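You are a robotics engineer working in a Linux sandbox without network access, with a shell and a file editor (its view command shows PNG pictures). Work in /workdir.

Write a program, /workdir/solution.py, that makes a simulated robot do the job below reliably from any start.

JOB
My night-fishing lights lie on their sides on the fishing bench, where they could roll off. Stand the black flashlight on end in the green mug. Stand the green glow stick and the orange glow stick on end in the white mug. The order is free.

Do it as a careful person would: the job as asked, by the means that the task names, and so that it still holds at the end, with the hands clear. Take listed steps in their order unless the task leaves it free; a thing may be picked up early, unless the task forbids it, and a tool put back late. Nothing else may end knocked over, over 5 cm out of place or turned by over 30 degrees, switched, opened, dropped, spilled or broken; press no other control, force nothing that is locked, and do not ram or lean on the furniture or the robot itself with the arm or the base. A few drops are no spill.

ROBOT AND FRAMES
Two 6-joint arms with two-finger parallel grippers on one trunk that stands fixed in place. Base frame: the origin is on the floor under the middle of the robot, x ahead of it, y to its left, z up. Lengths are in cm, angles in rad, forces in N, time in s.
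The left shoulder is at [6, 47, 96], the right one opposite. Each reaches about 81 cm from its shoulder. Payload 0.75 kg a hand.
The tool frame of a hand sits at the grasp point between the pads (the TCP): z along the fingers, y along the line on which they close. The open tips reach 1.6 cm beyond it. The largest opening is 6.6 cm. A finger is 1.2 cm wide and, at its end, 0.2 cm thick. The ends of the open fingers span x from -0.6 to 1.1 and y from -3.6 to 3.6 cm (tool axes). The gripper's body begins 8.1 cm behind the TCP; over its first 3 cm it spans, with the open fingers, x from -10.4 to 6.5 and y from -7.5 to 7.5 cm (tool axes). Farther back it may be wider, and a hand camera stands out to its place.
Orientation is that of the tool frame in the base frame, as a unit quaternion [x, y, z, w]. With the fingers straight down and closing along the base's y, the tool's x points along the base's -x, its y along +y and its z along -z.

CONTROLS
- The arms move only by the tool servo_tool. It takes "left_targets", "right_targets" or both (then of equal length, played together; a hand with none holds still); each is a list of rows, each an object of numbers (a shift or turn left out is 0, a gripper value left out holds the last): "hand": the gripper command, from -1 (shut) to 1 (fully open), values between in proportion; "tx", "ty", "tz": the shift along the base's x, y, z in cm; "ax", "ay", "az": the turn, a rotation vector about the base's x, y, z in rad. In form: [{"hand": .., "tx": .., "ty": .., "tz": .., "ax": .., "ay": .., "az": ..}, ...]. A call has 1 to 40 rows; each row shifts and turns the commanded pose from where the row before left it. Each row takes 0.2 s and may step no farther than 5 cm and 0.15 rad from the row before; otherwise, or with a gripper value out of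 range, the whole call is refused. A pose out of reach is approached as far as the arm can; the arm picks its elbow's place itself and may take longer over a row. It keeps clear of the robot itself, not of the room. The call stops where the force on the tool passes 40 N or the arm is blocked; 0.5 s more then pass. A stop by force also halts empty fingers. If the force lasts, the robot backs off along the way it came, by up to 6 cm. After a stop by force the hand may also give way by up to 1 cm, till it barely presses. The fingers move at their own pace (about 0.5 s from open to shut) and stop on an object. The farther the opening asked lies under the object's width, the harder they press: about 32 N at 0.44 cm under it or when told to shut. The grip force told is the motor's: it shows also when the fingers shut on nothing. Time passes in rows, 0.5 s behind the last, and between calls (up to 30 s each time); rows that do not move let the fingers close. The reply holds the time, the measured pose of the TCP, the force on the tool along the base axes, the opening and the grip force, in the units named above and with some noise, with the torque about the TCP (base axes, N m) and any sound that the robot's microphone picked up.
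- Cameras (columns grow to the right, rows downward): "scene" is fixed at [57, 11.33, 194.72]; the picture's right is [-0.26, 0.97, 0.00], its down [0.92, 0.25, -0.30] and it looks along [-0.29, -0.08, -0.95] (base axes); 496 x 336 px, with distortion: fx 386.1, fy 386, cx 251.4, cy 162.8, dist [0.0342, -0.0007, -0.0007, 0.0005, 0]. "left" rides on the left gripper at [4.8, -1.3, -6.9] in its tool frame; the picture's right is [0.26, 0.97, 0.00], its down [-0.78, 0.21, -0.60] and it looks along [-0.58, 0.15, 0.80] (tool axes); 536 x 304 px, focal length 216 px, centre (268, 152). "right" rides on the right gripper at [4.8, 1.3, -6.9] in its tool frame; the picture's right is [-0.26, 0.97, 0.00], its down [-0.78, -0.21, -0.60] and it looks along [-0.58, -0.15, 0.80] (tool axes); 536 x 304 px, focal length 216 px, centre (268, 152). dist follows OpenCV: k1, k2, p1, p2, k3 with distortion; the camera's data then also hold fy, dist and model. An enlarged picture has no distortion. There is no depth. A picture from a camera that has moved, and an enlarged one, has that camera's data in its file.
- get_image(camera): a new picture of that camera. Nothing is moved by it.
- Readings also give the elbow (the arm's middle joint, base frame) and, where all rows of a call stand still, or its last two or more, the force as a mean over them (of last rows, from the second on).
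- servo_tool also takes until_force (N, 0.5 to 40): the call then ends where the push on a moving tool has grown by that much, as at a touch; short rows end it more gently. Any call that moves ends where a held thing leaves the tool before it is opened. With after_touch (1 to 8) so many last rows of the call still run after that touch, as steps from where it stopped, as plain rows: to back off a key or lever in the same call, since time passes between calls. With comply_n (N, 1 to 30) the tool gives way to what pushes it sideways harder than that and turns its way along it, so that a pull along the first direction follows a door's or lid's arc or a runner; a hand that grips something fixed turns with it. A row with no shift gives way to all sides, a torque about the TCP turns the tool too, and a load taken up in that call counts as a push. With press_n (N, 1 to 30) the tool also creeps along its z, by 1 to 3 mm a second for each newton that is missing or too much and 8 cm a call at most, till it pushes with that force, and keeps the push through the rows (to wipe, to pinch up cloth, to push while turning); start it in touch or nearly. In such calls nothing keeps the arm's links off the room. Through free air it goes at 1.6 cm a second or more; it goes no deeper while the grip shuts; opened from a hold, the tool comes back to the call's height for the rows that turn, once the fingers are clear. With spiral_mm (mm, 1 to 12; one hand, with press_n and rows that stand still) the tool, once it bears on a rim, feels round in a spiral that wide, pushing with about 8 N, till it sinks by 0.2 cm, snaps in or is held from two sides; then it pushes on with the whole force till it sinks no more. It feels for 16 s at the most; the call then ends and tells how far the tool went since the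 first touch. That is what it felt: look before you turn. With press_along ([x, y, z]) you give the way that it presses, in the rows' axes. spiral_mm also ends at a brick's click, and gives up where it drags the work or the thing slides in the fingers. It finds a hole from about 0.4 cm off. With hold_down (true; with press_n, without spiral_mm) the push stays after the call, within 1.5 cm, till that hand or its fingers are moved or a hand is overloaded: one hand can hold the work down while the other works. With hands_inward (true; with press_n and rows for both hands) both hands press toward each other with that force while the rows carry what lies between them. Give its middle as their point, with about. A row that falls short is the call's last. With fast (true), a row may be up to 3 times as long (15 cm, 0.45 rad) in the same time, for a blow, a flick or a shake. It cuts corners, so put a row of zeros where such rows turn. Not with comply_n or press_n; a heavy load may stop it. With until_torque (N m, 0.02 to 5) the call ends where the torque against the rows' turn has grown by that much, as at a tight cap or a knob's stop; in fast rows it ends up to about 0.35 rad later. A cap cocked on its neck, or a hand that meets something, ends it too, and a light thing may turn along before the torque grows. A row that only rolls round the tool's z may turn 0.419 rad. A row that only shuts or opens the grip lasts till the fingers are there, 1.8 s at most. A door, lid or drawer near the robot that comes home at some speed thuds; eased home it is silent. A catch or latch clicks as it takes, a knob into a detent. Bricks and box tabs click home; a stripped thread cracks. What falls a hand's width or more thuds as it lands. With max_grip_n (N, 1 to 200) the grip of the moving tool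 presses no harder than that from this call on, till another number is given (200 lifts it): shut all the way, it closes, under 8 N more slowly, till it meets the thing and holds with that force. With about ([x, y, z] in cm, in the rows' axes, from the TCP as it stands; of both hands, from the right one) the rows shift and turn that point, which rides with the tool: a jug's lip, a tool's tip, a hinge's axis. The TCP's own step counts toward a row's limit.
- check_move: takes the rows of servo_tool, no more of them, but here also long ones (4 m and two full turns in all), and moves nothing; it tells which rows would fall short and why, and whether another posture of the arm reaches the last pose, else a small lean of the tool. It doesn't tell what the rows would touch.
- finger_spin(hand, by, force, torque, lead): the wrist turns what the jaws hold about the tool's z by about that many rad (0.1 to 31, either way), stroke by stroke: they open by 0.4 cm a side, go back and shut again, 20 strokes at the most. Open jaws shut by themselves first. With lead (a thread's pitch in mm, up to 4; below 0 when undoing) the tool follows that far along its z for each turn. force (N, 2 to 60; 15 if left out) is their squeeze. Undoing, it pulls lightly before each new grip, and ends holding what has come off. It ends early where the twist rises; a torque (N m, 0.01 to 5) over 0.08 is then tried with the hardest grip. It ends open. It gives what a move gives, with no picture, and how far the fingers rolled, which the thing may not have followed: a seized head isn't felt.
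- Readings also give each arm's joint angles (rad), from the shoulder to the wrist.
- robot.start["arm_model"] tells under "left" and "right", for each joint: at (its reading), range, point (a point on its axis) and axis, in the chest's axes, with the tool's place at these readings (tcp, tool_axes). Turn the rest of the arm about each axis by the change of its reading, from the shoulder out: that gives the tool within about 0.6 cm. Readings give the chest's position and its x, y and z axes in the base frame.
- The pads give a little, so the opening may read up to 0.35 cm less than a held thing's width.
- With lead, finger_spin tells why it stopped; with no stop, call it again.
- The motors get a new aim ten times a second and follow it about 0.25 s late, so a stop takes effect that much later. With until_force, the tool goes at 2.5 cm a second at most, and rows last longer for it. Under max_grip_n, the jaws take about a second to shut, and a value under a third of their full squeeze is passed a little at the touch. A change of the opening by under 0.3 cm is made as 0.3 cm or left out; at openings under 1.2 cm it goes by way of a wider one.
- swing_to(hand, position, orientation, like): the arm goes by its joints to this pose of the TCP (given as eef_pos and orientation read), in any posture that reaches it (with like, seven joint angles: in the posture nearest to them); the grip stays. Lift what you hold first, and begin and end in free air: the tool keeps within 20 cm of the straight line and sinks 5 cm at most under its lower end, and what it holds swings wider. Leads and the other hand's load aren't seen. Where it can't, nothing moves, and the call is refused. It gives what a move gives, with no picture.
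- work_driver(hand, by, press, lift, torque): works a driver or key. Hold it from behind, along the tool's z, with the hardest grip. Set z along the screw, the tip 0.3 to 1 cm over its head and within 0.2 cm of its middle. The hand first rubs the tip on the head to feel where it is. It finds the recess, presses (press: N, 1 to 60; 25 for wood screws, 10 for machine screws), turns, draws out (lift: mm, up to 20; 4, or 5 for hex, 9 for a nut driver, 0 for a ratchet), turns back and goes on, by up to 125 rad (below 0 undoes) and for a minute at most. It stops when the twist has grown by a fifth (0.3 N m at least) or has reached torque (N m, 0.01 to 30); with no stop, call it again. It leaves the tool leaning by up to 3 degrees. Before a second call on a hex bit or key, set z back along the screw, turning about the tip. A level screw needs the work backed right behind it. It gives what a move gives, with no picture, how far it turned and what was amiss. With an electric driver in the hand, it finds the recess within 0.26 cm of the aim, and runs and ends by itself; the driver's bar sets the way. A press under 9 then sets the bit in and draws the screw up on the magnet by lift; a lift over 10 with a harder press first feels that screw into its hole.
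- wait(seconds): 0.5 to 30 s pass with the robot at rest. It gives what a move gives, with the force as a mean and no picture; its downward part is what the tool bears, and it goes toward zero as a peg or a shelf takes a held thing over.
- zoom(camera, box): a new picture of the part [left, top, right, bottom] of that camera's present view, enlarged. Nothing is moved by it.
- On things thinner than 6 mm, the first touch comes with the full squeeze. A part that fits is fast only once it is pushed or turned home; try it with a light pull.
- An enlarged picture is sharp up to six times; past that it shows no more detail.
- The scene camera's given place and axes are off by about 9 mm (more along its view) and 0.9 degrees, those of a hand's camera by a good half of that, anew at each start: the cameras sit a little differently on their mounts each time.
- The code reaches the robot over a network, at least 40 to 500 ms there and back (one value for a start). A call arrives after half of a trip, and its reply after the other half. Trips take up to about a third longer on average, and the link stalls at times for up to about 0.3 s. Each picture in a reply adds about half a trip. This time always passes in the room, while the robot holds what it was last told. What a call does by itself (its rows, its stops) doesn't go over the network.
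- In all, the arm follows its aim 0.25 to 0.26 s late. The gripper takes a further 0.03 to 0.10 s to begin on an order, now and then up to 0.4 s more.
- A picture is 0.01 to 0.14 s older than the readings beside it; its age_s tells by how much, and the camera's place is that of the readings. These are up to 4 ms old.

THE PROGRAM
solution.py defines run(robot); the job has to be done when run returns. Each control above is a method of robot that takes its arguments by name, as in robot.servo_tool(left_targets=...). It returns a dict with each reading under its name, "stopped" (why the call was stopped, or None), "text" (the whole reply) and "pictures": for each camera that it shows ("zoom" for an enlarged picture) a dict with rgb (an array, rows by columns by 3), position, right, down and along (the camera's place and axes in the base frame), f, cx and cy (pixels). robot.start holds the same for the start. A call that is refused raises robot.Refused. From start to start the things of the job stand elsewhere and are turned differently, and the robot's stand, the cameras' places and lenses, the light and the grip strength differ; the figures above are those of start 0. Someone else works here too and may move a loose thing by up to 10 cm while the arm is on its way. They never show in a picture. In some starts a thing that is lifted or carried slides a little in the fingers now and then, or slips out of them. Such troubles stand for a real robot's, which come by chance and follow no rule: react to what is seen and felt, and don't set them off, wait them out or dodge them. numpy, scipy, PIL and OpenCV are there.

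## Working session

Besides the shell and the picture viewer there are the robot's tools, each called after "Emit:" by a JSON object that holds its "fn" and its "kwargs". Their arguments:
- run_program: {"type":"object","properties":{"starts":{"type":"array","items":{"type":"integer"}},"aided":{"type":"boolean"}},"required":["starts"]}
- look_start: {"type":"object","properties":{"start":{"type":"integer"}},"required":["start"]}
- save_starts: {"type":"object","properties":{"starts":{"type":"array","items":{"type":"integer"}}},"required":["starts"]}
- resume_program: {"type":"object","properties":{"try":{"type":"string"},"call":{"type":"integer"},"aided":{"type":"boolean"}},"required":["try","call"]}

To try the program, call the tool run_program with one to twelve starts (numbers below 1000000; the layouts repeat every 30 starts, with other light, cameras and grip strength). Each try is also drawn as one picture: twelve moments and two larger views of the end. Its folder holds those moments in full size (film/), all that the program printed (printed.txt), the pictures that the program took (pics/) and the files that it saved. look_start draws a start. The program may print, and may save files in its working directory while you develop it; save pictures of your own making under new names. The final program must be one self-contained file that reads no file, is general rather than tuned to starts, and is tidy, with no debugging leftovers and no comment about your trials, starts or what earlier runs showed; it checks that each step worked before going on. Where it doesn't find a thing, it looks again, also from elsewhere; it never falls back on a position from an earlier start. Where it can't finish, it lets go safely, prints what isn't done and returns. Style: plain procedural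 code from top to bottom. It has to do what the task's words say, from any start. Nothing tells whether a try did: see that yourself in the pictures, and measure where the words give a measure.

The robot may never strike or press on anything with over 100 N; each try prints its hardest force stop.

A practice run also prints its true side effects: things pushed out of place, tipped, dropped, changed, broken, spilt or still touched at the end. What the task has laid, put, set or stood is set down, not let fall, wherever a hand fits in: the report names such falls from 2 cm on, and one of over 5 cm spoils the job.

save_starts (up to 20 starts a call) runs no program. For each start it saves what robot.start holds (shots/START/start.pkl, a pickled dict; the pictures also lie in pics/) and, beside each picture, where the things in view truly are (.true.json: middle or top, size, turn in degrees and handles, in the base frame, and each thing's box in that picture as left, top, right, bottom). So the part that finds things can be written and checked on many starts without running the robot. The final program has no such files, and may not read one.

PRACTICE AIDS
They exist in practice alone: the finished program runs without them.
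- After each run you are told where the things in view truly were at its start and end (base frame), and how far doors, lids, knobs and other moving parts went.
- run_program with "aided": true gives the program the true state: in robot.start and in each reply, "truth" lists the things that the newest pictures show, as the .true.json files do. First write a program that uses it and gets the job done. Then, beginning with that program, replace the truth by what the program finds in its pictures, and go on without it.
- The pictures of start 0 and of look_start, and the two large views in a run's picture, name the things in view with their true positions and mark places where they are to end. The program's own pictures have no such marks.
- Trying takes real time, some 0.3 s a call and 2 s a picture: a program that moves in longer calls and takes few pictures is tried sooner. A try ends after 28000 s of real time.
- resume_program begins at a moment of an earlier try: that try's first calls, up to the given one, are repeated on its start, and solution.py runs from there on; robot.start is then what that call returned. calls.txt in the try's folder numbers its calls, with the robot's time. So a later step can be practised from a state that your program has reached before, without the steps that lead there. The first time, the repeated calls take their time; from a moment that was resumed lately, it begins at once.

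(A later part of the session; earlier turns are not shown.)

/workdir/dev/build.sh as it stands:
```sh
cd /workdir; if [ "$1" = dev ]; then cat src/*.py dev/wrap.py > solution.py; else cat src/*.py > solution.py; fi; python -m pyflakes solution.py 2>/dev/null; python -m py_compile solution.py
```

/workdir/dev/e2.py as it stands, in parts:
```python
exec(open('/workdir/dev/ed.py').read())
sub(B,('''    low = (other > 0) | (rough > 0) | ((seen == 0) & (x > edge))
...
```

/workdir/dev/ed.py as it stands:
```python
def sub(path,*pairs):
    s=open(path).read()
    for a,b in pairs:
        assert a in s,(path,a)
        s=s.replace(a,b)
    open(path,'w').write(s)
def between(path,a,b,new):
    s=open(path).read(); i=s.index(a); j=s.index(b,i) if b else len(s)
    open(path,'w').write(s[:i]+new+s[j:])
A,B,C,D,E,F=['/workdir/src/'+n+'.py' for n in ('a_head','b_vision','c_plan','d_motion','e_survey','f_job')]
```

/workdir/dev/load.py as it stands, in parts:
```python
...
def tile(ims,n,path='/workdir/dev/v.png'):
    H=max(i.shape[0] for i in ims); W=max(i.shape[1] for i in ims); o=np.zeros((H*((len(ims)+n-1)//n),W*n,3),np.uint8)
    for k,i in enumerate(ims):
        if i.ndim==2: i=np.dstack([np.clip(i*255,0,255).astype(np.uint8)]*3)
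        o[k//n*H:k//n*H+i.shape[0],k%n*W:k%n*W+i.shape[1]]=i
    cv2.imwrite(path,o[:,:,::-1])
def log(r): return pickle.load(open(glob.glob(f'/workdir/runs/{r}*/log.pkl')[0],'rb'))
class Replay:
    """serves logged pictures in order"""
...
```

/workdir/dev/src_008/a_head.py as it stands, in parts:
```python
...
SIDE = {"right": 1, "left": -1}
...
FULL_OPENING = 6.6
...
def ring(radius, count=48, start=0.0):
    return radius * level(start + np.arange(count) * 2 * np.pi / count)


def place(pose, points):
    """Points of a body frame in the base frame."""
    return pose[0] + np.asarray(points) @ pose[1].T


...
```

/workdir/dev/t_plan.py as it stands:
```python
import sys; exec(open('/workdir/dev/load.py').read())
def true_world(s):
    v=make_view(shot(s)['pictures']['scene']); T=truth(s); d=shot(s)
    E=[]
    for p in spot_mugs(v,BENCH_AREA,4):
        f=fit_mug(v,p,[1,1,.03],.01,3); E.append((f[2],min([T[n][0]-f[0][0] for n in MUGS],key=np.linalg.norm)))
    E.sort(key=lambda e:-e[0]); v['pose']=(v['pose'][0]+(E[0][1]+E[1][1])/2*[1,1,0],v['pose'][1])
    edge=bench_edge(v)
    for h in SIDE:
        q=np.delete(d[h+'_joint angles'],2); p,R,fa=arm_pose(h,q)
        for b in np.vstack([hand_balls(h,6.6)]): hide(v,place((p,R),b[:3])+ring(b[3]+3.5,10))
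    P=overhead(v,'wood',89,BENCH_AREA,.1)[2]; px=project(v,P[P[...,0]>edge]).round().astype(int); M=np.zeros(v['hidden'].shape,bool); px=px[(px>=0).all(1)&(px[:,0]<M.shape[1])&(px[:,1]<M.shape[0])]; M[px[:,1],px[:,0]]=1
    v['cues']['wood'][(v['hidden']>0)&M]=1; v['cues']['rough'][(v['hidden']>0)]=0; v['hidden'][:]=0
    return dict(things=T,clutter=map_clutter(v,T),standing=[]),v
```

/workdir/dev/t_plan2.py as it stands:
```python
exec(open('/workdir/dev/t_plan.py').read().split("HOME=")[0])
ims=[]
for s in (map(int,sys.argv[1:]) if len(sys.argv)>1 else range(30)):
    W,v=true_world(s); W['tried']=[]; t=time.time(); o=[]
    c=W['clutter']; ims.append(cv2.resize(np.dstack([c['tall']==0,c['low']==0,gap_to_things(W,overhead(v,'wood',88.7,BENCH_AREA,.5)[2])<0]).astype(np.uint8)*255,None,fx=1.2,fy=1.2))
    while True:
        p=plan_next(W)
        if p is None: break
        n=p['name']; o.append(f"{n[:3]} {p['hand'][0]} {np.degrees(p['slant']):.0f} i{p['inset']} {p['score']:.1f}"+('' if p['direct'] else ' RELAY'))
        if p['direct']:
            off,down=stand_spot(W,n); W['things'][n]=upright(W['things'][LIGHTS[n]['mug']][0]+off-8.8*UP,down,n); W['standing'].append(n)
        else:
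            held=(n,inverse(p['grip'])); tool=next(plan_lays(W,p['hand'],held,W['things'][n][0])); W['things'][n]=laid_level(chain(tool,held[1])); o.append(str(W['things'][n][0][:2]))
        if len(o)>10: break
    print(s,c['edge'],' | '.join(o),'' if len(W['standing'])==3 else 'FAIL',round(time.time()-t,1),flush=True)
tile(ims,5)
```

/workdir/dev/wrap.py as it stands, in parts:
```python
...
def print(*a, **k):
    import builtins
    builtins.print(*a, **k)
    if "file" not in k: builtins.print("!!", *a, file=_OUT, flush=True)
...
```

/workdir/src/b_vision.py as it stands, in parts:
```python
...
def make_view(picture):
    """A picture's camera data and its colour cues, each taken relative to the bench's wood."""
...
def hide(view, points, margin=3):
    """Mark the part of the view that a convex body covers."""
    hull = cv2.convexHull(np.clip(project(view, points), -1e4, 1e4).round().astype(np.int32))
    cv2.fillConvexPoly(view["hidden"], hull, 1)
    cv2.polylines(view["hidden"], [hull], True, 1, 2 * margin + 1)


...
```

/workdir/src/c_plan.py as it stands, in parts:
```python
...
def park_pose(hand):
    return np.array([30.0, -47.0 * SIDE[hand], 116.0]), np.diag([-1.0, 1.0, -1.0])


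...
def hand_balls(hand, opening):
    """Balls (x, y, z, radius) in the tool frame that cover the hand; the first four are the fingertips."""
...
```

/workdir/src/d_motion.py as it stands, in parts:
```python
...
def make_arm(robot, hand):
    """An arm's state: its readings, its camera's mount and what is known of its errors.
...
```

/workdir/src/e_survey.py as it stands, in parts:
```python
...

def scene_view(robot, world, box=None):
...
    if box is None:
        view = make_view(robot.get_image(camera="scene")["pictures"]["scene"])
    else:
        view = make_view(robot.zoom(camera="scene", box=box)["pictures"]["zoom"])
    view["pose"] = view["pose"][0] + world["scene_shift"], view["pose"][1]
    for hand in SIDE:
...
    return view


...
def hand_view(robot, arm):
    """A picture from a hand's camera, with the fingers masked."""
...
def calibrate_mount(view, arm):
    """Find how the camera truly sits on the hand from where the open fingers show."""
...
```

View /workdir/dev/v.png

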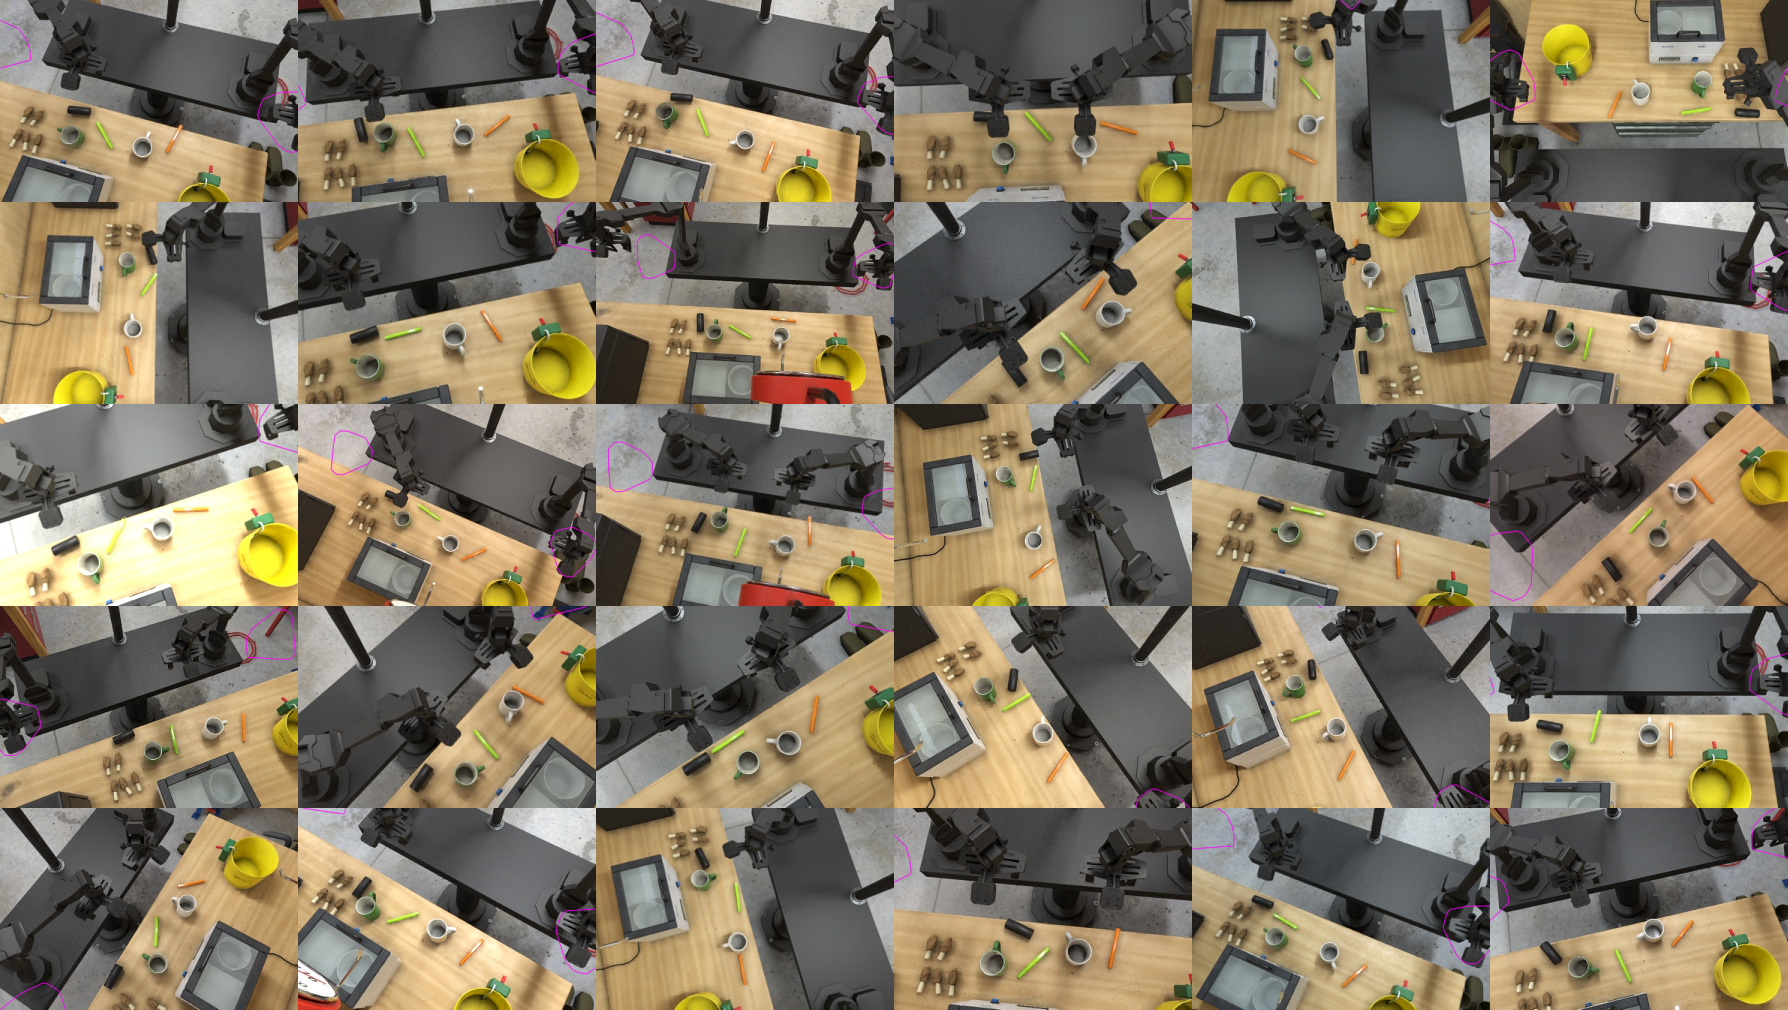

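```bash
cd /workdir; cat > dev/e3.py <<'E'
exec(open('/workdir/dev/ed.py').read())
sub(E,('''    view["pose"] = view["pose"][0] + world["scene_shift"], view["pose"][1]
''','''    view["pose"] = view["pose"][0] + world["scene_shift"], view["pose"][1]
    for hand in SIDE:
        hide(view, place(park_pose(hand), np.vstack([ball[:3] + ring(ball[3] + 2, 8) for ball in hand_balls(hand, FULL_OPENING)])))
'''),
('''def scene_view(robot, world, box=None):
''','''def scene_view(robot, world, box=None):
    """A picture from the scene camera, or an enlarged part of it, with the parked hands masked."""
'''))
E
python dev/e3.py
cat > dev/t_x.py <<'E'
exec(open('/workdir/dev/load.py').read())
ims=[]
for run,hand,idx in (('008_start12','left',(60,86,54)),('008_start12','right',(139,147,28)),('008_start8','left',(41,74,76)),('008_start8','right',(149,156,175))):
    L=log(run); arm=make_arm(Replay(L),hand); calibrate_mount(make_view(L[0][2]['pictures'][hand]),arm)
    for i in idx:
        if hand not in L[i][2].get('pictures',{}): print(run,i,L[i][0],L[i][1]); continue
        arm['width']=[l for l in L[:i] if l[0]=='servo_tool'][-1][2][hand+'_width']
        v=hand_view(Replay(L,i),arm); im=v['rgb'].copy()
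        cv2.drawContours(im,cv2.findContours(v['hidden'],cv2.RETR_LIST,cv2.CHAIN_APPROX_NONE)[0],-1,(0,200,255),1); ims.append(im)
tile(ims,3)
E
python dev/t_x.py
```

```text
(no output)
```

View /workdir/dev/v.png

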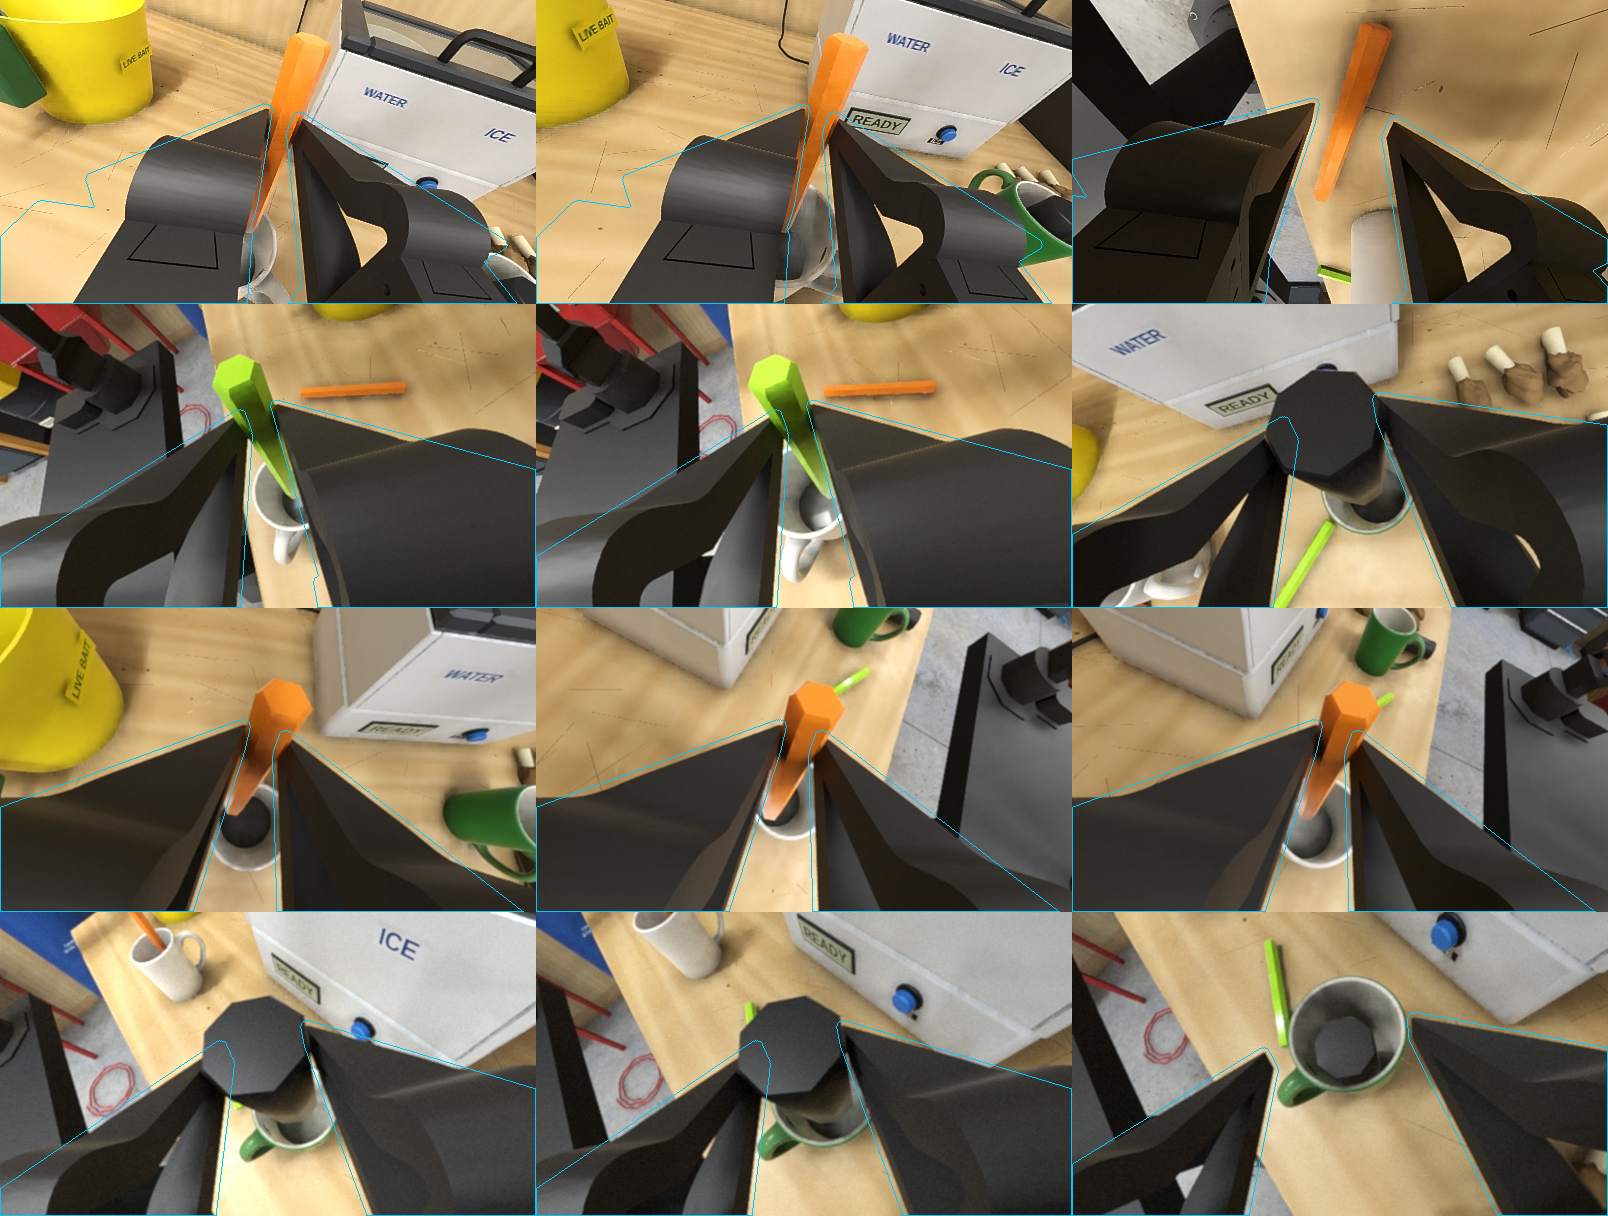

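```bash
cd /workdir; sh dev/build.sh dev; python -c "import ast;ast.parse(open('solution.py').read())"; python -m pyflakes solution.py 2>/dev/null | head
```

```text
(no output)
```

Emit:
{"fn": "run_program", "kwargs": {"starts": [8,12,5,27], "aided": true}}

```text
start 8: the program ran to its end; ended at 429 s after 210 calls; force stops 0; side effects: none; picture: runs/009_start8/film.png
truly, at the start (base frame, cm): flashlight middle [49.9, -32.3, 90.0], turned -171.0 degrees; mug middle [54.2, -23.0, 92.7], turned 180.0 degrees; glow stick middle [53.5, -10.2, 88.7], turned 63.0 degrees; mug middle [57.4, 11.0, 92.7], turned -7.0 degrees; glow stick middle [45.3, 13.5, 88.7], turned -94.0 degrees; aerator switch middle [54.4, 37.5, 98.5], turned to -0.0 degrees (shut 0.0, open 50.0); dehydrator door middle [62.0, -75.4, 103.2], turned to 0.0 degrees (shut 0.0, open 120.0); minnow pail middle [68.1, 37.0, 96.0], turned -90.0 degrees; morel mushroom middle [52.2, -46.9, 89.3], turned 172.0 degrees
truly, at the end (base frame, cm): flashlight middle [55.8, -23.2, 93.7], turned -159.0 degrees; mug middle [54.2, -23.0, 92.7], turned -180.0 degrees; glow stick middle [57.0, 11.2, 95.7], turned -12.0 degrees; mug middle [57.4, 11.0, 92.7], turned -7.0 degrees; glow stick middle [55.0, 12.1, 95.0], turned -70.0 degrees; aerator switch middle [54.4, 37.5, 98.5], turned to -0.0 degrees (shut 0.0, open 50.0); morel mushroom middle [52.2, -46.9, 89.3], turned 172.0 degrees; morel mushroom middle [52.3, -41.8, 89.3], turned 164.0 degrees; minnow pail middle [68.1, 37.0, 96.0], turned -90.0 degrees; morel mushroom middle [63.3, -46.9, 89.3], turned 172.0 degrees; morel mushroom middle [63.3, -42.2, 89.3], turned -163.0 degrees; morel mushroom middle [63.3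, -37.1, 89.3], turned -176.0 degrees
truly, parts that move: aerator switch turns from 0 (shut) to 50 (open) degrees: -0 at the start, -0 to -0 on the way, -0 at the end; dehydrator door turns from 0 (shut) to 120 (open) degrees: 0 at the start, 0 to 0 on the way, 0 at the end; ice maker lid turns from 0 (shut) to 100 (open) degrees: -0 at the start, -0 to -0 on the way, -0 at the end; camp cabinet top drawer slides from 0 (shut) to 392 (open) mm: 0 at the start, 0 to 0 on the way, 0 at the end; ice maker start button slides from 0 (shut) to 4 (open) mm: -0 at the start, -0 to -0 on the way, -0 at the end; scale hook slides from 0 (shut) to 35 (open) mm: -0 at the start, -0 to -0 on the way, -0 at the end
   STOPPED 25 stopped in row 8 (left hand): the held thing left the tool; the commanded pose is now the measured one
The orange stick is not in the fingers.
The green mug doesn't show below the flashlight.
The flashlight stands in the green mug.
The green stick stands in the white mug.
Not done: the orange stick does not stand in the white mug.

start 12: the program ran to its end; ended at 332 s after 188 calls; force stops 0; side effects: none; picture: runs/009_start12/film.png
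truly, at the start (base frame, cm): flashlight middle [38.0, -31.5, 90.0], turned -82.0 degrees; mug middle [49.6, -23.4, 92.7], turned 4.0 degrees; glow stick middle [40.4, -12.5, 88.7], turned 137.0 degrees; mug middle [43.4, 3.2, 92.7], turned -117.0 degrees; glow stick middle [39.9, 18.3, 88.7], turned 73.0 degrees; aerator switch middle [49.4, 37.5, 98.5], turned to -0.0 degrees (shut 0.0, open 50.0); minnow pail middle [63.1, 37.0, 96.0], turned -90.0 degrees; morel mushroom middle [47.3, -41.8, 89.3], turned 164.0 degrees; morel mushroom middle [47.2, -46.9, 89.3], turned 172.0 degrees; ice maker start button middle [62.1, -21.0, 94.0], slid to -0.0 (shut 0.0, open 0.4); morel mushroom middle [58.2, -37.1, 89.3], turned -176.0 degrees
truly, at the end (base frame, cm): flashlight middle [48.9, -24.0, 93.7], turned 8.0 degrees; mug middle [49.6, -23.4, 92.7], turned 4.0 degrees; glow stick middle [43.9, 6.7, 95.3], turned 132.0 degrees; mug middle [43.4, 3.2, 92.7], turned -113.0 degrees; glow stick middle [45.1, 4.3, 95.0], turned -7.0 degrees; aerator switch middle [49.4, 37.5, 98.5], turned to -0.0 degrees (shut 0.0, open 50.0); morel mushroom middle [47.2, -46.9, 89.3], turned 172.0 degrees; morel mushroom middle [47.3, -41.8, 89.3], turned 164.0 degrees; minnow pail middle [63.1, 37.0, 96.0], turned -90.0 degrees; morel mushroom middle [58.2, -46.9, 89.3], turned 172.0 degrees; morel mushroom middle [58.3, -42.2, 89.3], turned -163.0 degrees; morel mushroom middle [58.2, -37.1, 89.3], turned -176.0 degrees; dehydrator door middle [57.0, -75.4, 103.2], turned to 0.0 degrees (shut 0.0, open 120.0)
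truly, parts that move: aerator switch turns from 0 (shut) to 50 (open) degrees: -0 at the start, -0 to -0 on the way, -0 at the end; ice maker start button slides from 0 (shut) to 4 (open) mm: -0 at the start, -0 to -0 on the way, -0 at the end; dehydrator door turns from 0 (shut) to 120 (open) degrees: 0 at the start, 0 to 0 on the way, 0 at the end; ice maker lid turns from 0 (shut) to 100 (open) degrees: -0 at the start, -0 to -0 on the way, -0 at the end; camp cabinet third drawer slides from 0 (shut) to 392 (open) mm: 0 at the start, 0 to 0 on the way, 0 at the end; camp cabinet top drawer slides from 0 (shut) to 392 (open) mm: 0 at the start, 0 to 0 on the way, 0 at the end
The green mug doesn't show below the flashlight.
The orange stick is not where it was.
The white mug doesn't show below the green stick.
The flashlight stands in the green mug.
The green stick stands in the white mug.
The orange stick stands in the white mug.

start 5: the program ran to its end; ended at 325 s after 193 calls; force stops 3, the hardest at 50 N; side effects: none; picture: runs/009_start5/film.png
truly, at the start (base frame, cm): flashlight middle [32.5, -43.3, 90.0], turned -95.0 degrees; mug middle [44.2, -23.0, 92.7], turned 180.0 degrees; glow stick middle [34.0, -20.8, 88.7], turned 99.0 degrees; mug middle [42.2, 5.4, 92.7], turned 23.0 degrees; glow stick middle [37.2, 16.6, 88.7], turned -22.0 degrees; aerator switch middle [44.4, 37.5, 98.5], turned to -0.0 degrees (shut 0.0, open 50.0); morel mushroom middle [42.3, -41.8, 89.3], turned 164.0 degrees; minnow pail middle [58.1, 37.0, 96.0], turned -90.0 degrees; morel mushroom middle [42.2, -46.9, 89.3], turned 172.0 degrees; ice maker start button middle [57.1, -21.0, 94.0], slid to -0.0 (shut 0.0, open 0.4); morel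 mushroom middle [53.3, -37.1, 89.3], turned -176.0 degrees; morel mushroom middle [53.3, -42.2, 89.3], turned -163.0 degrees; ice maker lid middle [67.7, -14.8, 109.4], turned to -0.0 degrees (shut 0.0, open 100.0); morel mushroom middle [53.3, -46.9, 89.3], turned 172.0 degrees
truly, at the end (base frame, cm): flashlight middle [45.7, -23.5, 93.7], turned -154.0 degrees; mug middle [44.2, -23.0, 92.7], turned -180.0 degrees; glow stick middle [41.9, 4.8, 95.7], turned 47.0 degrees; mug middle [42.2, 5.4, 92.7], turned 23.0 degrees; glow stick middle [38.4, 3.6, 95.7], turned -147.0 degrees; aerator switch middle [44.4, 37.5, 98.5], turned to -0.0 degrees (shut 0.0, open 50.0); morel mushroom middle [42.2, -46.9, 89.3], turned 172.0 degrees; morel mushroom middle [42.3, -41.8, 89.3], turned 164.0 degrees; minnow pail middle [58.1, 37.0, 96.0], turned -90.0 degrees; morel mushroom middle [53.3, -46.9, 89.3], turned 172.0 degrees; morel mushroom middle [53.3, -42.2, 89.3], turned -163.0 degrees; morel mushroom middle [53.3, -37.1, 89.3], turned -176.0 degrees; dehydrator door middle [52.0, -75.4, 103.2], turned to 0.0 degrees (shut 0.0, open 120.0); ice maker start button middle [57.1, -21.0, 94.0], slid to -0.0 (shut 0.0, open 0.4)
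truly, parts that move: aerator switch turns from 0 (shut) to 50 (open) degrees: -0 at the start, -0 to -0 on the way, -0 at the end; ice maker start button slides from 0 (shut) to 4 (open) mm: -0 at the start, -0 to -0 on the way, -0 at the end; ice maker lid turns from 0 (shut) to 100 (open) degrees: -0 at the start, -0 to -0 on the way, -0 at the end; dehydrator door turns from 0 (shut) to 120 (open) degrees: 0 at the start, 0 to 0 on the way, 0 at the end; camp cabinet third drawer slides from 0 (shut) to 392 (open) mm: 0 at the start, 0 to 0 on the way, 0 at the end; camp cabinet top drawer slides from 0 (shut) to 392 (open) mm: 0 at the start, 0 to 0 on the way, 0 at the end
The flashlight has slid in the fingers.
   STOPPED 73 stopped in row 1 (left hand): the force on the tool passed its limit at 46 N (the readings are from after the stop); the commanded pose is now the measured one
The orange stick is not in the fingers.
   STOPPED 93 stopped in row 1 (left hand): the force on the tool passed its limit at 44 N (the readings are from after the stop); the commanded pose is now the measured one
The orange stick is not in the fingers.
   STOPPED 150 stopped in row 1 (left hand): the force on the tool passed its limit at 50 N (the readings are from after the stop); the commanded pose is now the measured one
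The orange stick is not in the fingers.
The flashlight stands in the green mug.
The green stick stands in the white mug.
The orange stick stands in the white mug.

start 27: the program ran to its end; ended at 239 s after 159 calls; force stops 0; side effects: none; picture: runs/009_start27/film.png
truly, at the start (base frame, cm): flashlight middle [38.2, -16.9, 90.0], turned -109.0 degrees; mug middle [49.2, -23.0, 92.7], turned 180.0 degrees; glow stick middle [49.1, -10.6, 88.7], turned -41.0 degrees; mug middle [43.2, 2.8, 92.7], turned -145.0 degrees; glow stick middle [41.3, 16.5, 88.7], turned 170.0 degrees; aerator switch middle [49.4, 37.5, 98.5], turned to -0.0 degrees (shut 0.0, open 50.0); morel mushroom middle [47.3, -41.8, 89.3], turned 164.0 degrees; ice maker start button middle [62.1, -21.0, 94.0], slid to -0.0 (shut 0.0, open 0.4); morel mushroom middle [47.2, -46.9, 89.3], turned 172.0 degrees; morel mushroom middle [58.2, -37.1, 89.3], turned -176.0 degrees; ice maker lid middle [72.7, -14.8, 109.4], turned to -0.0 degrees (shut 0.0, open 100.0)
truly, at the end (base frame, cm): flashlight middle [51.0, -23.5, 93.7], turned 26.0 degrees; mug middle [49.2, -23.0, 92.7], turned 180.0 degrees; glow stick middle [47.8, -8.0, 88.7], turned 21.0 degrees; mug middle [43.2, 2.8, 92.7], turned -145.0 degrees; glow stick middle [43.7, 3.3, 95.0], turned -131.0 degrees; aerator switch middle [49.4, 37.5, 98.5], turned to -0.0 degrees (shut 0.0, open 50.0); morel mushroom middle [47.2, -46.9, 89.3], turned 172.0 degrees; morel mushroom middle [47.3, -41.8, 89.3], turned 164.0 degrees; minnow pail middle [63.1, 37.0, 96.0], turned -90.0 degrees; morel mushroom middle [58.2, -46.9, 89.3], turned 172.0 degrees; morel mushroom middle [58.3, -42.2, 89.3], turned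 -163.0 degrees; morel mushroom middle [58.2, -37.1, 89.3], turned -176.0 degrees; dehydrator door middle [57.0, -75.4, 103.2], turned to 0.0 degrees (shut 0.0, open 120.0)
truly, parts that move: aerator switch turns from 0 (shut) to 50 (open) degrees: -0 at the start, -0 to -0 on the way, -0 at the end; ice maker start button slides from 0 (shut) to 4 (open) mm: -0 at the start, -0 to -0 on the way, -0 at the end; ice maker lid turns from 0 (shut) to 100 (open) degrees: -0 at the start, -0 to -0 on the way, -0 at the end; dehydrator door turns from 0 (shut) to 120 (open) degrees: 0 at the start, 0 to 0 on the way, 0 at the end; camp cabinet top drawer slides from 0 (shut) to 392 (open) mm: 0 at the start, 0 to 0 on the way, 0 at the end; camp cabinet third drawer slides from 0 (shut) to 392 (open) mm: 0 at the start, 0 to 0 on the way, 0 at the end
   STOPPED 65 stopped in row 11 (right hand): the held thing left the tool; the commanded pose is now the measured one
The flashlight is not in the fingers.
   STOPPED 151 stopped in row 7 (right hand): the held thing left the tool; the commanded pose is now the measured one
The green stick is not in the fingers.
The flashlight stands in the green mug.
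Not done: the green stick does not stand in the white mug.
The orange stick stands in the white mug.
```

```bash
cd /workdir; echo "== 8"; grep -v "fit_light\|go_to" runs/009_start8/dev.txt | cut -c1-200 | sed -n '18,200p' | grep -v "fit_mug" | tail -62
```

```text
== 8
[104] locate_mug: [ 56.03 -23.52  97.45] twist [-1.72  2.05 -1.42]
[105] swing: True [ 55.68 -24.23 108.55] q [0.16 0.28 1.44 1.02 1.03 1.77]
[106] see_held: True tip in light [ 0.92 -0.73 -2.89] slant 60
[109] see_held: True tip in light [ 0.92 -0.73 -2.89] slant 60
[112] see_held: True tip in light [ 0.92 -0.73 -2.89] slant 60
[115] set_fingers: 4.9 -> 4.89 at [ 55.96 -22.74  98.31] F [-16.9, -3.7, -2.2] play [ 1.6  16.    8.17  3.56  4.94  5.15]
[117] set_fingers: 6.6 -> 6.59 at [ 54.34 -26.69 100.79] F [17.4, 3.7, -3.2] play [ 2.11 16.87  8.58  5.29  4.94  5.15]
[118] locate_mug: [ 55.89 -22.36  97.38] twist [-1.89  0.67 -1.58]
[118] light_colour: 0.92
[118] note_if_standing: True
[119] swing: True [ 30.19 -47.07 117.54] q [-0.02 -0.3   1.49  0.02  1.97 -0.05]
[124] survey: {'green mug': ([ 55.88, -23.49,  97.5 ]), 'white mug': ([55.87, 11.61, 97.5 ]), 'flashlight': ([ 55.92, -23.49,  93.44]), 'green stick': ([ 53.66, -10.24,  88.7 ])}['flashlight']
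[125] swing: True [ 29.86  47.08 115.75] q [-0.   -0.34  1.59 -0.    1.9  -0.  ]
[126] swing: True [ 43.26 -34.89 108.46] q [0.31 0.13 1.32 0.   1.72 0.31]
[128] swing: True [ 29.65 -46.77 116.51] q [ 0.   -0.35  1.57  0.01  1.91  0.  ]
[129] swing: True [ 43.34 -15.11 108.02] q [ 0.71  0.58  0.65 -0.02  1.94  0.72]
[131] swing: True [ 29.75 -46.65 116.39] q [-0.01 -0.36  1.58  0.03  1.9  -0.01]
[132] swing: True [ 30.3   46.98 116.3 ] q [ 0.   -0.33  1.56 -0.    1.9   0.  ]
[133] swing: True [ 43.33  30.15 109.35] q [ 0.43  0.18  1.22 -0.01  1.74  0.43]
[135] swing: True [ 30.02  46.96 116.56] q [-0.   -0.34  1.56  0.01  1.91 -0.  ]
[135] plan_next: green stick right direct False slant 75 inset 7.0 y [0.18 0.98 0.  ] score 4.1
[136] set_fingers: 4.0 -> 3.99 at [ 29.66 -46.64 116.3 ] F [5.8, -0.4, 4.9] play [ 2.11 16.87  8.58  5.29  4.94  5.15]
[137] swing: True [ 49.46 -12.33 101.8 ] q [ 0.69  0.51  1.   -0.06  1.34 -0.41]
[147] set_fingers: 0.0 -> 1.45 at [ 52.92 -10.93  89.75] F [6.8, 5.2, 16.7] play [ 2.04 16.87  7.7   3.74  4.94  2.14]
[148] see_held: True tip in light [ 0.32 -0.07  0.01] slant 74
[150] swing: True [ 45.54  -9.09 104.06] q [ 0.67  0.58  0.82  0.25  1.56 -0.89]
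[154] set_fingers: 2.5 -> 2.5 at [45.49 -9.21 89.95] F [2.9, 3.2, 5.7] play [ 1.6  16.87  5.13  4.99  3.1   1.69]
[156] set_fingers: 6.6 -> 6.59 at [ 45.61 -10.76  94.19] F [-0.6, -0.1, -8.9] play [ 1.6  18.42  8.43  4.46  6.85  1.6 ]
[157] set_fingers: 6.6 -> 6.59 at [ 45.61 -10.76  94.2 ] F [-3.7, -2.6, -1.5] play [ 1.6  18.42  8.43  4.46  6.85  1.6 ]
[159] swing: True [ 30.59 -46.91 117.75] q [ 0.04 -0.3   1.49 -0.05  1.96  0.  ]
[164] survey: {'green mug': ([ 55.88, -23.49,  97.5 ]), 'white mug': ([55.87, 11.61, 97.5 ]), 'flashlight': ([ 55.92, -23.48,  93.44]), 'green stick': ([45.23, -7.92, 88.7 ])}['flashlight']
[165] swing: True [ 29.81  46.85 116.13] q [ 0.01 -0.35  1.59 -0.    1.9   0.01]
[166] swing: True [ 43.31 -34.89 108.71] q [ 0.31  0.13  1.32 -0.    1.71  0.32]
[168] swing: True [ 29.63 -46.85 116.39] q [ 0.   -0.35  1.58  0.01  1.91  0.01]
[169] swing: True [ 43.35 -14.9  108.03] q [ 0.71  0.58  0.64 -0.01  1.94  0.72]
[171] swing: True [ 29.7  -46.81 116.55] q [-0.01 -0.36  1.58  0.02  1.9  -0.  ]
[172] swing: True [ 30.34  46.99 115.53] q [ 0.   -0.32  1.58  0.    1.9   0.  ]
[173] swing: True [ 43.32  30.24 109.24] q [ 0.42  0.19  1.22 -0.    1.74  0.43]
[175] swing: True [ 30.11  46.84 116.19] q [ 0.   -0.34  1.57  0.01  1.9  -0.  ]
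[175] plan_next: green stick left direct True slant 60 inset 3.0 y [0. 1. 0.] score 4.6
[176] set_fingers: 4.0 -> 3.97 at [ 29.95  46.87 116.18] F [10.4, -2.0, 8.0] play [1.72 9.23 4.27 1.6  2.23 1.72]
[177] swing: True [ 44.96   3.59 100.78] q [ 0.71  0.59  0.97  0.42  1.27 -0.91]
[186] set_fingers: 0.0 -> 1.47 at [45.41 -4.34 90.12] F [-17.0, 19.2, 1.5] play [2.66 9.23 7.69 2.78 4.77 3.62]
[187] see_held: True tip in light [ 0.34 -0.02 -4.01] slant 60
[189] swing: True [ 45.69   1.64 112.5 ] q [ 1.1   0.69  0.57 -0.84  1.46 -2.1 ]
[190] see_held: True tip in light [ 0.34 -0.02 -4.06] slant 61
[190] locate_mug: [55.02  9.63 98.28] twist [ 0.91 -0.07  1.23]
[191] swing: True [ 56.18   9.9  112.99] q [ 0.86  0.59  0.76 -0.83  1.2  -2.09]
[192] see_held: True tip in light [ 0.32 -0.01 -4.07] slant 62
[194] see_held: True tip in light [ 0.34 -0.02 -4.05] slant 61
[196] see_held: True tip in light [ 0.32 -0.02 -4.08] slant 61
[201] set_fingers: 2.6 -> 2.56 at [ 55.81  10.25 100.97] F [-2.2, 1.6, 3.5] play [2.66 9.23 5.44 1.6  1.79 1.6 ]
[203] set_fingers: 6.6 -> 6.55 at [ 51.57   9.44 102.58] F [13.7, -16.4, -0.8] play [ 1.6  16.88  5.44  1.6   1.75  1.6 ]
[204] locate_mug: [54.54 10.03 97.64] twist [ 1.26 -1.03  1.75]
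[204] light_colour: 0.95
[204] note_if_standing: True
[205] swing: True [ 30.28  47.58 118.16] q [-0.   -0.28  1.45 -0.03  2.02  0.01]
[210] survey: {'green mug': ([ 55.88, -23.49,  97.5 ]), 'white mug': ([ 70.57, -30.09,  97.5 ]), 'flashlight': ([ 55.92, -23.48,  93.44]), 'green stick': ([ 73.08, -30.07,  95.71])}['flashlight', 'gre
!! The flashlight stands in the green mug.
!! The green stick stands in the white mug.
!! Not done: the orange stick does not stand in the white mug.
real time 876 cpu 29
```

```bash
cd /workdir; echo "== 27"; tail -32 runs/009_start27/dev.txt | cut -c1-330; echo "== 5"; grep -B9 -A2 "STOPPED" runs/009_start5/dev.txt | cut -c1-170
```

```text
== 27
[121] fit_light: green stick [ 0.13 -0.02  1.08] z[-0.97  0.    0.26] q 0.23 0.68
[121] fit_light: green stick [-1.68 -0.05  1.91] z[-0.94 -0.01  0.33] q 0.34 0.71
[121] see_held: True tip in light [ 0.51 -0.19 -0.03] slant 75
[123] swing: True [ 47.83  -8.84 102.4 ] q [ 0.77  0.63  0.77 -0.08  1.51  0.37]
[126] go_to: True [47.85 -9.04 90.98] err [ 0.1  -0.06 -0.02] 0.3
[128] set_fingers: 2.4 -> 2.38 at [47.78 -9.05 89.99] F [10.2, 8.8, 16.6] play [ 1.75 17.89 12.56  2.01  7.48  2.56]
[130] set_fingers: 6.6 -> 6.55 at [46.55 -9.49 94.37] F [3.0, 0.4, -8.4] play [ 1.75 21.64 11.28  2.01  7.22  2.56]
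[131] set_fingers: 6.5 -> 6.55 at [46.56 -9.48 94.42] F [-1.1, -1.0, -9.3] play [ 1.75 21.64 11.28  2.01  7.22  2.56]
[133] swing: True [ 30.47 -46.83 117.92] q [-0.01 -0.31  1.49  0.02  1.95  0.01]
[139] survey: {'green mug': ([ 50.92, -22.63,  97.5 ]), 'white mug': ([44.51,  3.73, 97.5 ]), 'orange stick': ([43.53,  3.58, 95.23]), 'flashlight': ([ 50.94, -23.01,  93.44]), 'green stick': ([47.92, -8.59, 88.7 ])}['orange stick', 'flashlight']
[139] plan_next: green stick right direct True slant 80 inset 3.0 y [0. 1. 0.] score 4.2
[140] set_fingers: 4.0 -> 3.98 at [ 30.27 -46.9  117.86] F None play [ 1.75 21.64 11.28  2.01  7.22  2.56]
[141] swing: True [ 41.72 -10.66 102.12] q [ 0.83  0.44  1.1  -0.09  1.47  0.44]
[142] fit_light: green stick [48.51 -8.5  88.49] z[ 0.92  0.39 -0.01] q 0.99 0.99
[143] go_to: True [ 43.72 -10.52  96.45] err [-0.4   0.08 -0.07] 0.4
[144] fit_light: green stick [48.36 -8.51 88.53] z[ 0.92  0.39 -0.01] q 0.93 0.93
[145] go_to: True [ 44.21 -10.27  92.53] err [-0.05  0.01 -0.06] 0.4
[146] fit_light: green stick [48.26 -8.52 88.58] z[ 0.92  0.39 -0.  ] q 0.91 0.91
[147] go_to: True [ 44.45 -10.14  90.5 ] err [-0.17 -0.08  0.07] 0.1
[149] set_fingers: 0.0 -> 1.44 at [ 45.01 -10.66  89.83] F [-3.3, -0.4, 17.8] play [ 1.75 21.64 11.28  2.21  7.22  2.81]
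[150] fit_light: green stick [-3.74  0.01  1.76] z[-0.98  0.    0.18] q 0.61 0.90
[150] fit_light: green stick [-3.67 -0.09  2.34] z[-0.96 -0.01  0.26] q 0.55 0.80
[150] see_held: True tip in light [ 0.58 -0.01 -4.  ] slant 79
!!    STOPPED 151 stopped in row 7 (right hand): the held thing left the tool; the commanded pose is now the measured one
!! The green stick is not in the fingers.
[152] set_fingers: 4.0 -> 4.02 at [44.23 -9.38 96.13] F [-3.2, -1.8, -1.8] play [ 1.75 21.64 11.28  2.21  7.22  2.81]
[154] swing: True [ 30.52 -47.02 118.09] q [-0.02 -0.31  1.48  0.02  1.95 -0.  ]
[159] survey: {'green mug': ([44.51,  3.73, 97.5 ]), 'white mug': ([ 67.25, -30.78,  97.5 ]), 'orange stick': ([ 66.27, -30.93,  95.23]), 'flashlight': ([44.53,  3.35, 93.44]), 'green stick': ([47.53, -7.79, 88.7 ])}['orange stick', 'flashlight']
!! The flashlight stands in the green mug.
!! Not done: the green stick does not stand in the white mug.
!! The orange stick stands in the white mug.
real time 555 cpu 26
== 5
[61] plan_next: orange stick left direct True slant 60 inset 3.0 y [0. 1. 0.] score 5.0
[62] set_fingers: 4.0 -> 3.99 at [ 29.78  47.08 116.07] F None play [ 4. 16. 10.  4.  4.  4.]
[63] swing: True [ 25.04  20.96 102.17] q [ 1.17 -0.36  2.16 -0.46  1.    0.99]
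[64] fit_light: orange stick [37.19 16.88 88.08] z[ 0.92 -0.38 -0.03] q 0.92 0.92
[66] go_to: True [29.77 19.97 95.35] err [ 0.04 -0.07  0.1 ] 0.4
[67] fit_light: orange stick [37.43 16.83 88.29] z[ 0.92 -0.38 -0.03] q 0.89 0.89
[68] go_to: True [31.85 19.13 92.08] err [-0.13  0.11  0.15] 0.3
[69] fit_light: orange stick [37.48 16.84 88.43] z[ 0.92 -0.38 -0.03] q 0.89 0.89
[71] go_to: True [32.87 18.74 90.4 ] err [ 0.14  0.07 -0.05] 0.5
!!    STOPPED 73 stopped in row 1 (left hand): the force on the tool passed its limit at 46 N (the readings are from after the stop); the commanded pose is now the measur
[73] set_fingers: 0.0 -> 2.32 at [33.44 18.88 89.81] F [-8.2, 3.0, 22.1] play [ 4.   18.34  7.84  6.8   6.54  6.04]
!! The orange stick is not in the fingers.
--
[82] plan_next: orange stick left direct True slant 67 inset 3.0 y [0. 1. 0.] score 4.7
[83] set_fingers: 4.0 -> 4.03 at [ 30.34  46.97 116.6 ] F None play [ 4.   18.34  7.84  6.8   6.54  6.04]
[84] swing: True [ 26.83  21.1  101.87] q [ 1.05 -0.27  2.05 -0.3   1.08  0.76]
[85] fit_light: orange stick [37.45 17.05 88.12] z[ 0.91 -0.4  -0.03] q 0.90 0.90
[86] go_to: True [30.97 19.91 95.77] err [-0.09 -0.03 -0.09] 0.5
[87] fit_light: orange stick [37.65 17.09 88.34] z[ 0.92 -0.4  -0.03] q 0.87 0.87
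[88] go_to: True [32.59 19.3  92.3 ] err [-0.07  0.15  0.17] 0.4
[89] fit_light: orange stick [37.66 17.18 88.51] z[ 0.92 -0.39 -0.03] q 0.94 0.94
[91] go_to: True [33.35 19.02 90.56] err [ 0.07 -0.09 -0.09] 0.3
!!    STOPPED 93 stopped in row 1 (left hand): the force on the tool passed its limit at 44 N (the readings are from after the stop); the commanded pose is now the measur
[93] set_fingers: 0.0 -> 2.28 at [33.9  19.29 89.81] F [-7.8, 1.3, 19.9] play [ 4.   18.34  5.36  7.08  6.54  6.98]
!! The orange stick is not in the fingers.
--
[140] plan_next: orange stick left direct True slant 60 inset 3.0 y [0. 1. 0.] score 4.6
[141] set_fingers: 4.0 -> 3.99 at [ 30.05  47.03 117.17] F None play [ 4.   18.34  5.36  7.08  6.54  6.98]
[142] swing: True [ 25.86  22.14 101.17] q [ 1.11 -0.37  2.19 -0.42  0.96  0.89]
[143] fit_light: orange stick [38.01 17.49 88.08] z[ 0.91 -0.41 -0.03] q 0.90 0.90
[144] go_to: True [30.68 20.78 95.36] err [ 0.07  0.1  -0.48] 0.6
[145] fit_light: orange stick [38.36 17.42 88.18] z[ 0.91 -0.41 -0.02] q 0.87 0.87
[146] go_to: True [32.84 19.86 91.94] err [-0.07  0.11  0.08] 0.4
[147] fit_light: orange stick [38.3  17.51 88.39] z[ 0.91 -0.4  -0.02] q 0.87 0.87
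[148] go_to: True [33.73 19.53 90.35] err [-0.05 -0.15 -0.  ] 0.4
!!    STOPPED 150 stopped in row 1 (left hand): the force on the tool passed its limit at 50 N (the readings are from after the stop); the commanded pose is now the measu
[150] set_fingers: 0.0 -> 1.94 at [34.33 19.76 89.82] F [-12.1, 1.5, 25.3] play [ 4.   18.34  4.65  7.08  6.54  6.27]
!! The orange stick is not in the fingers.
```

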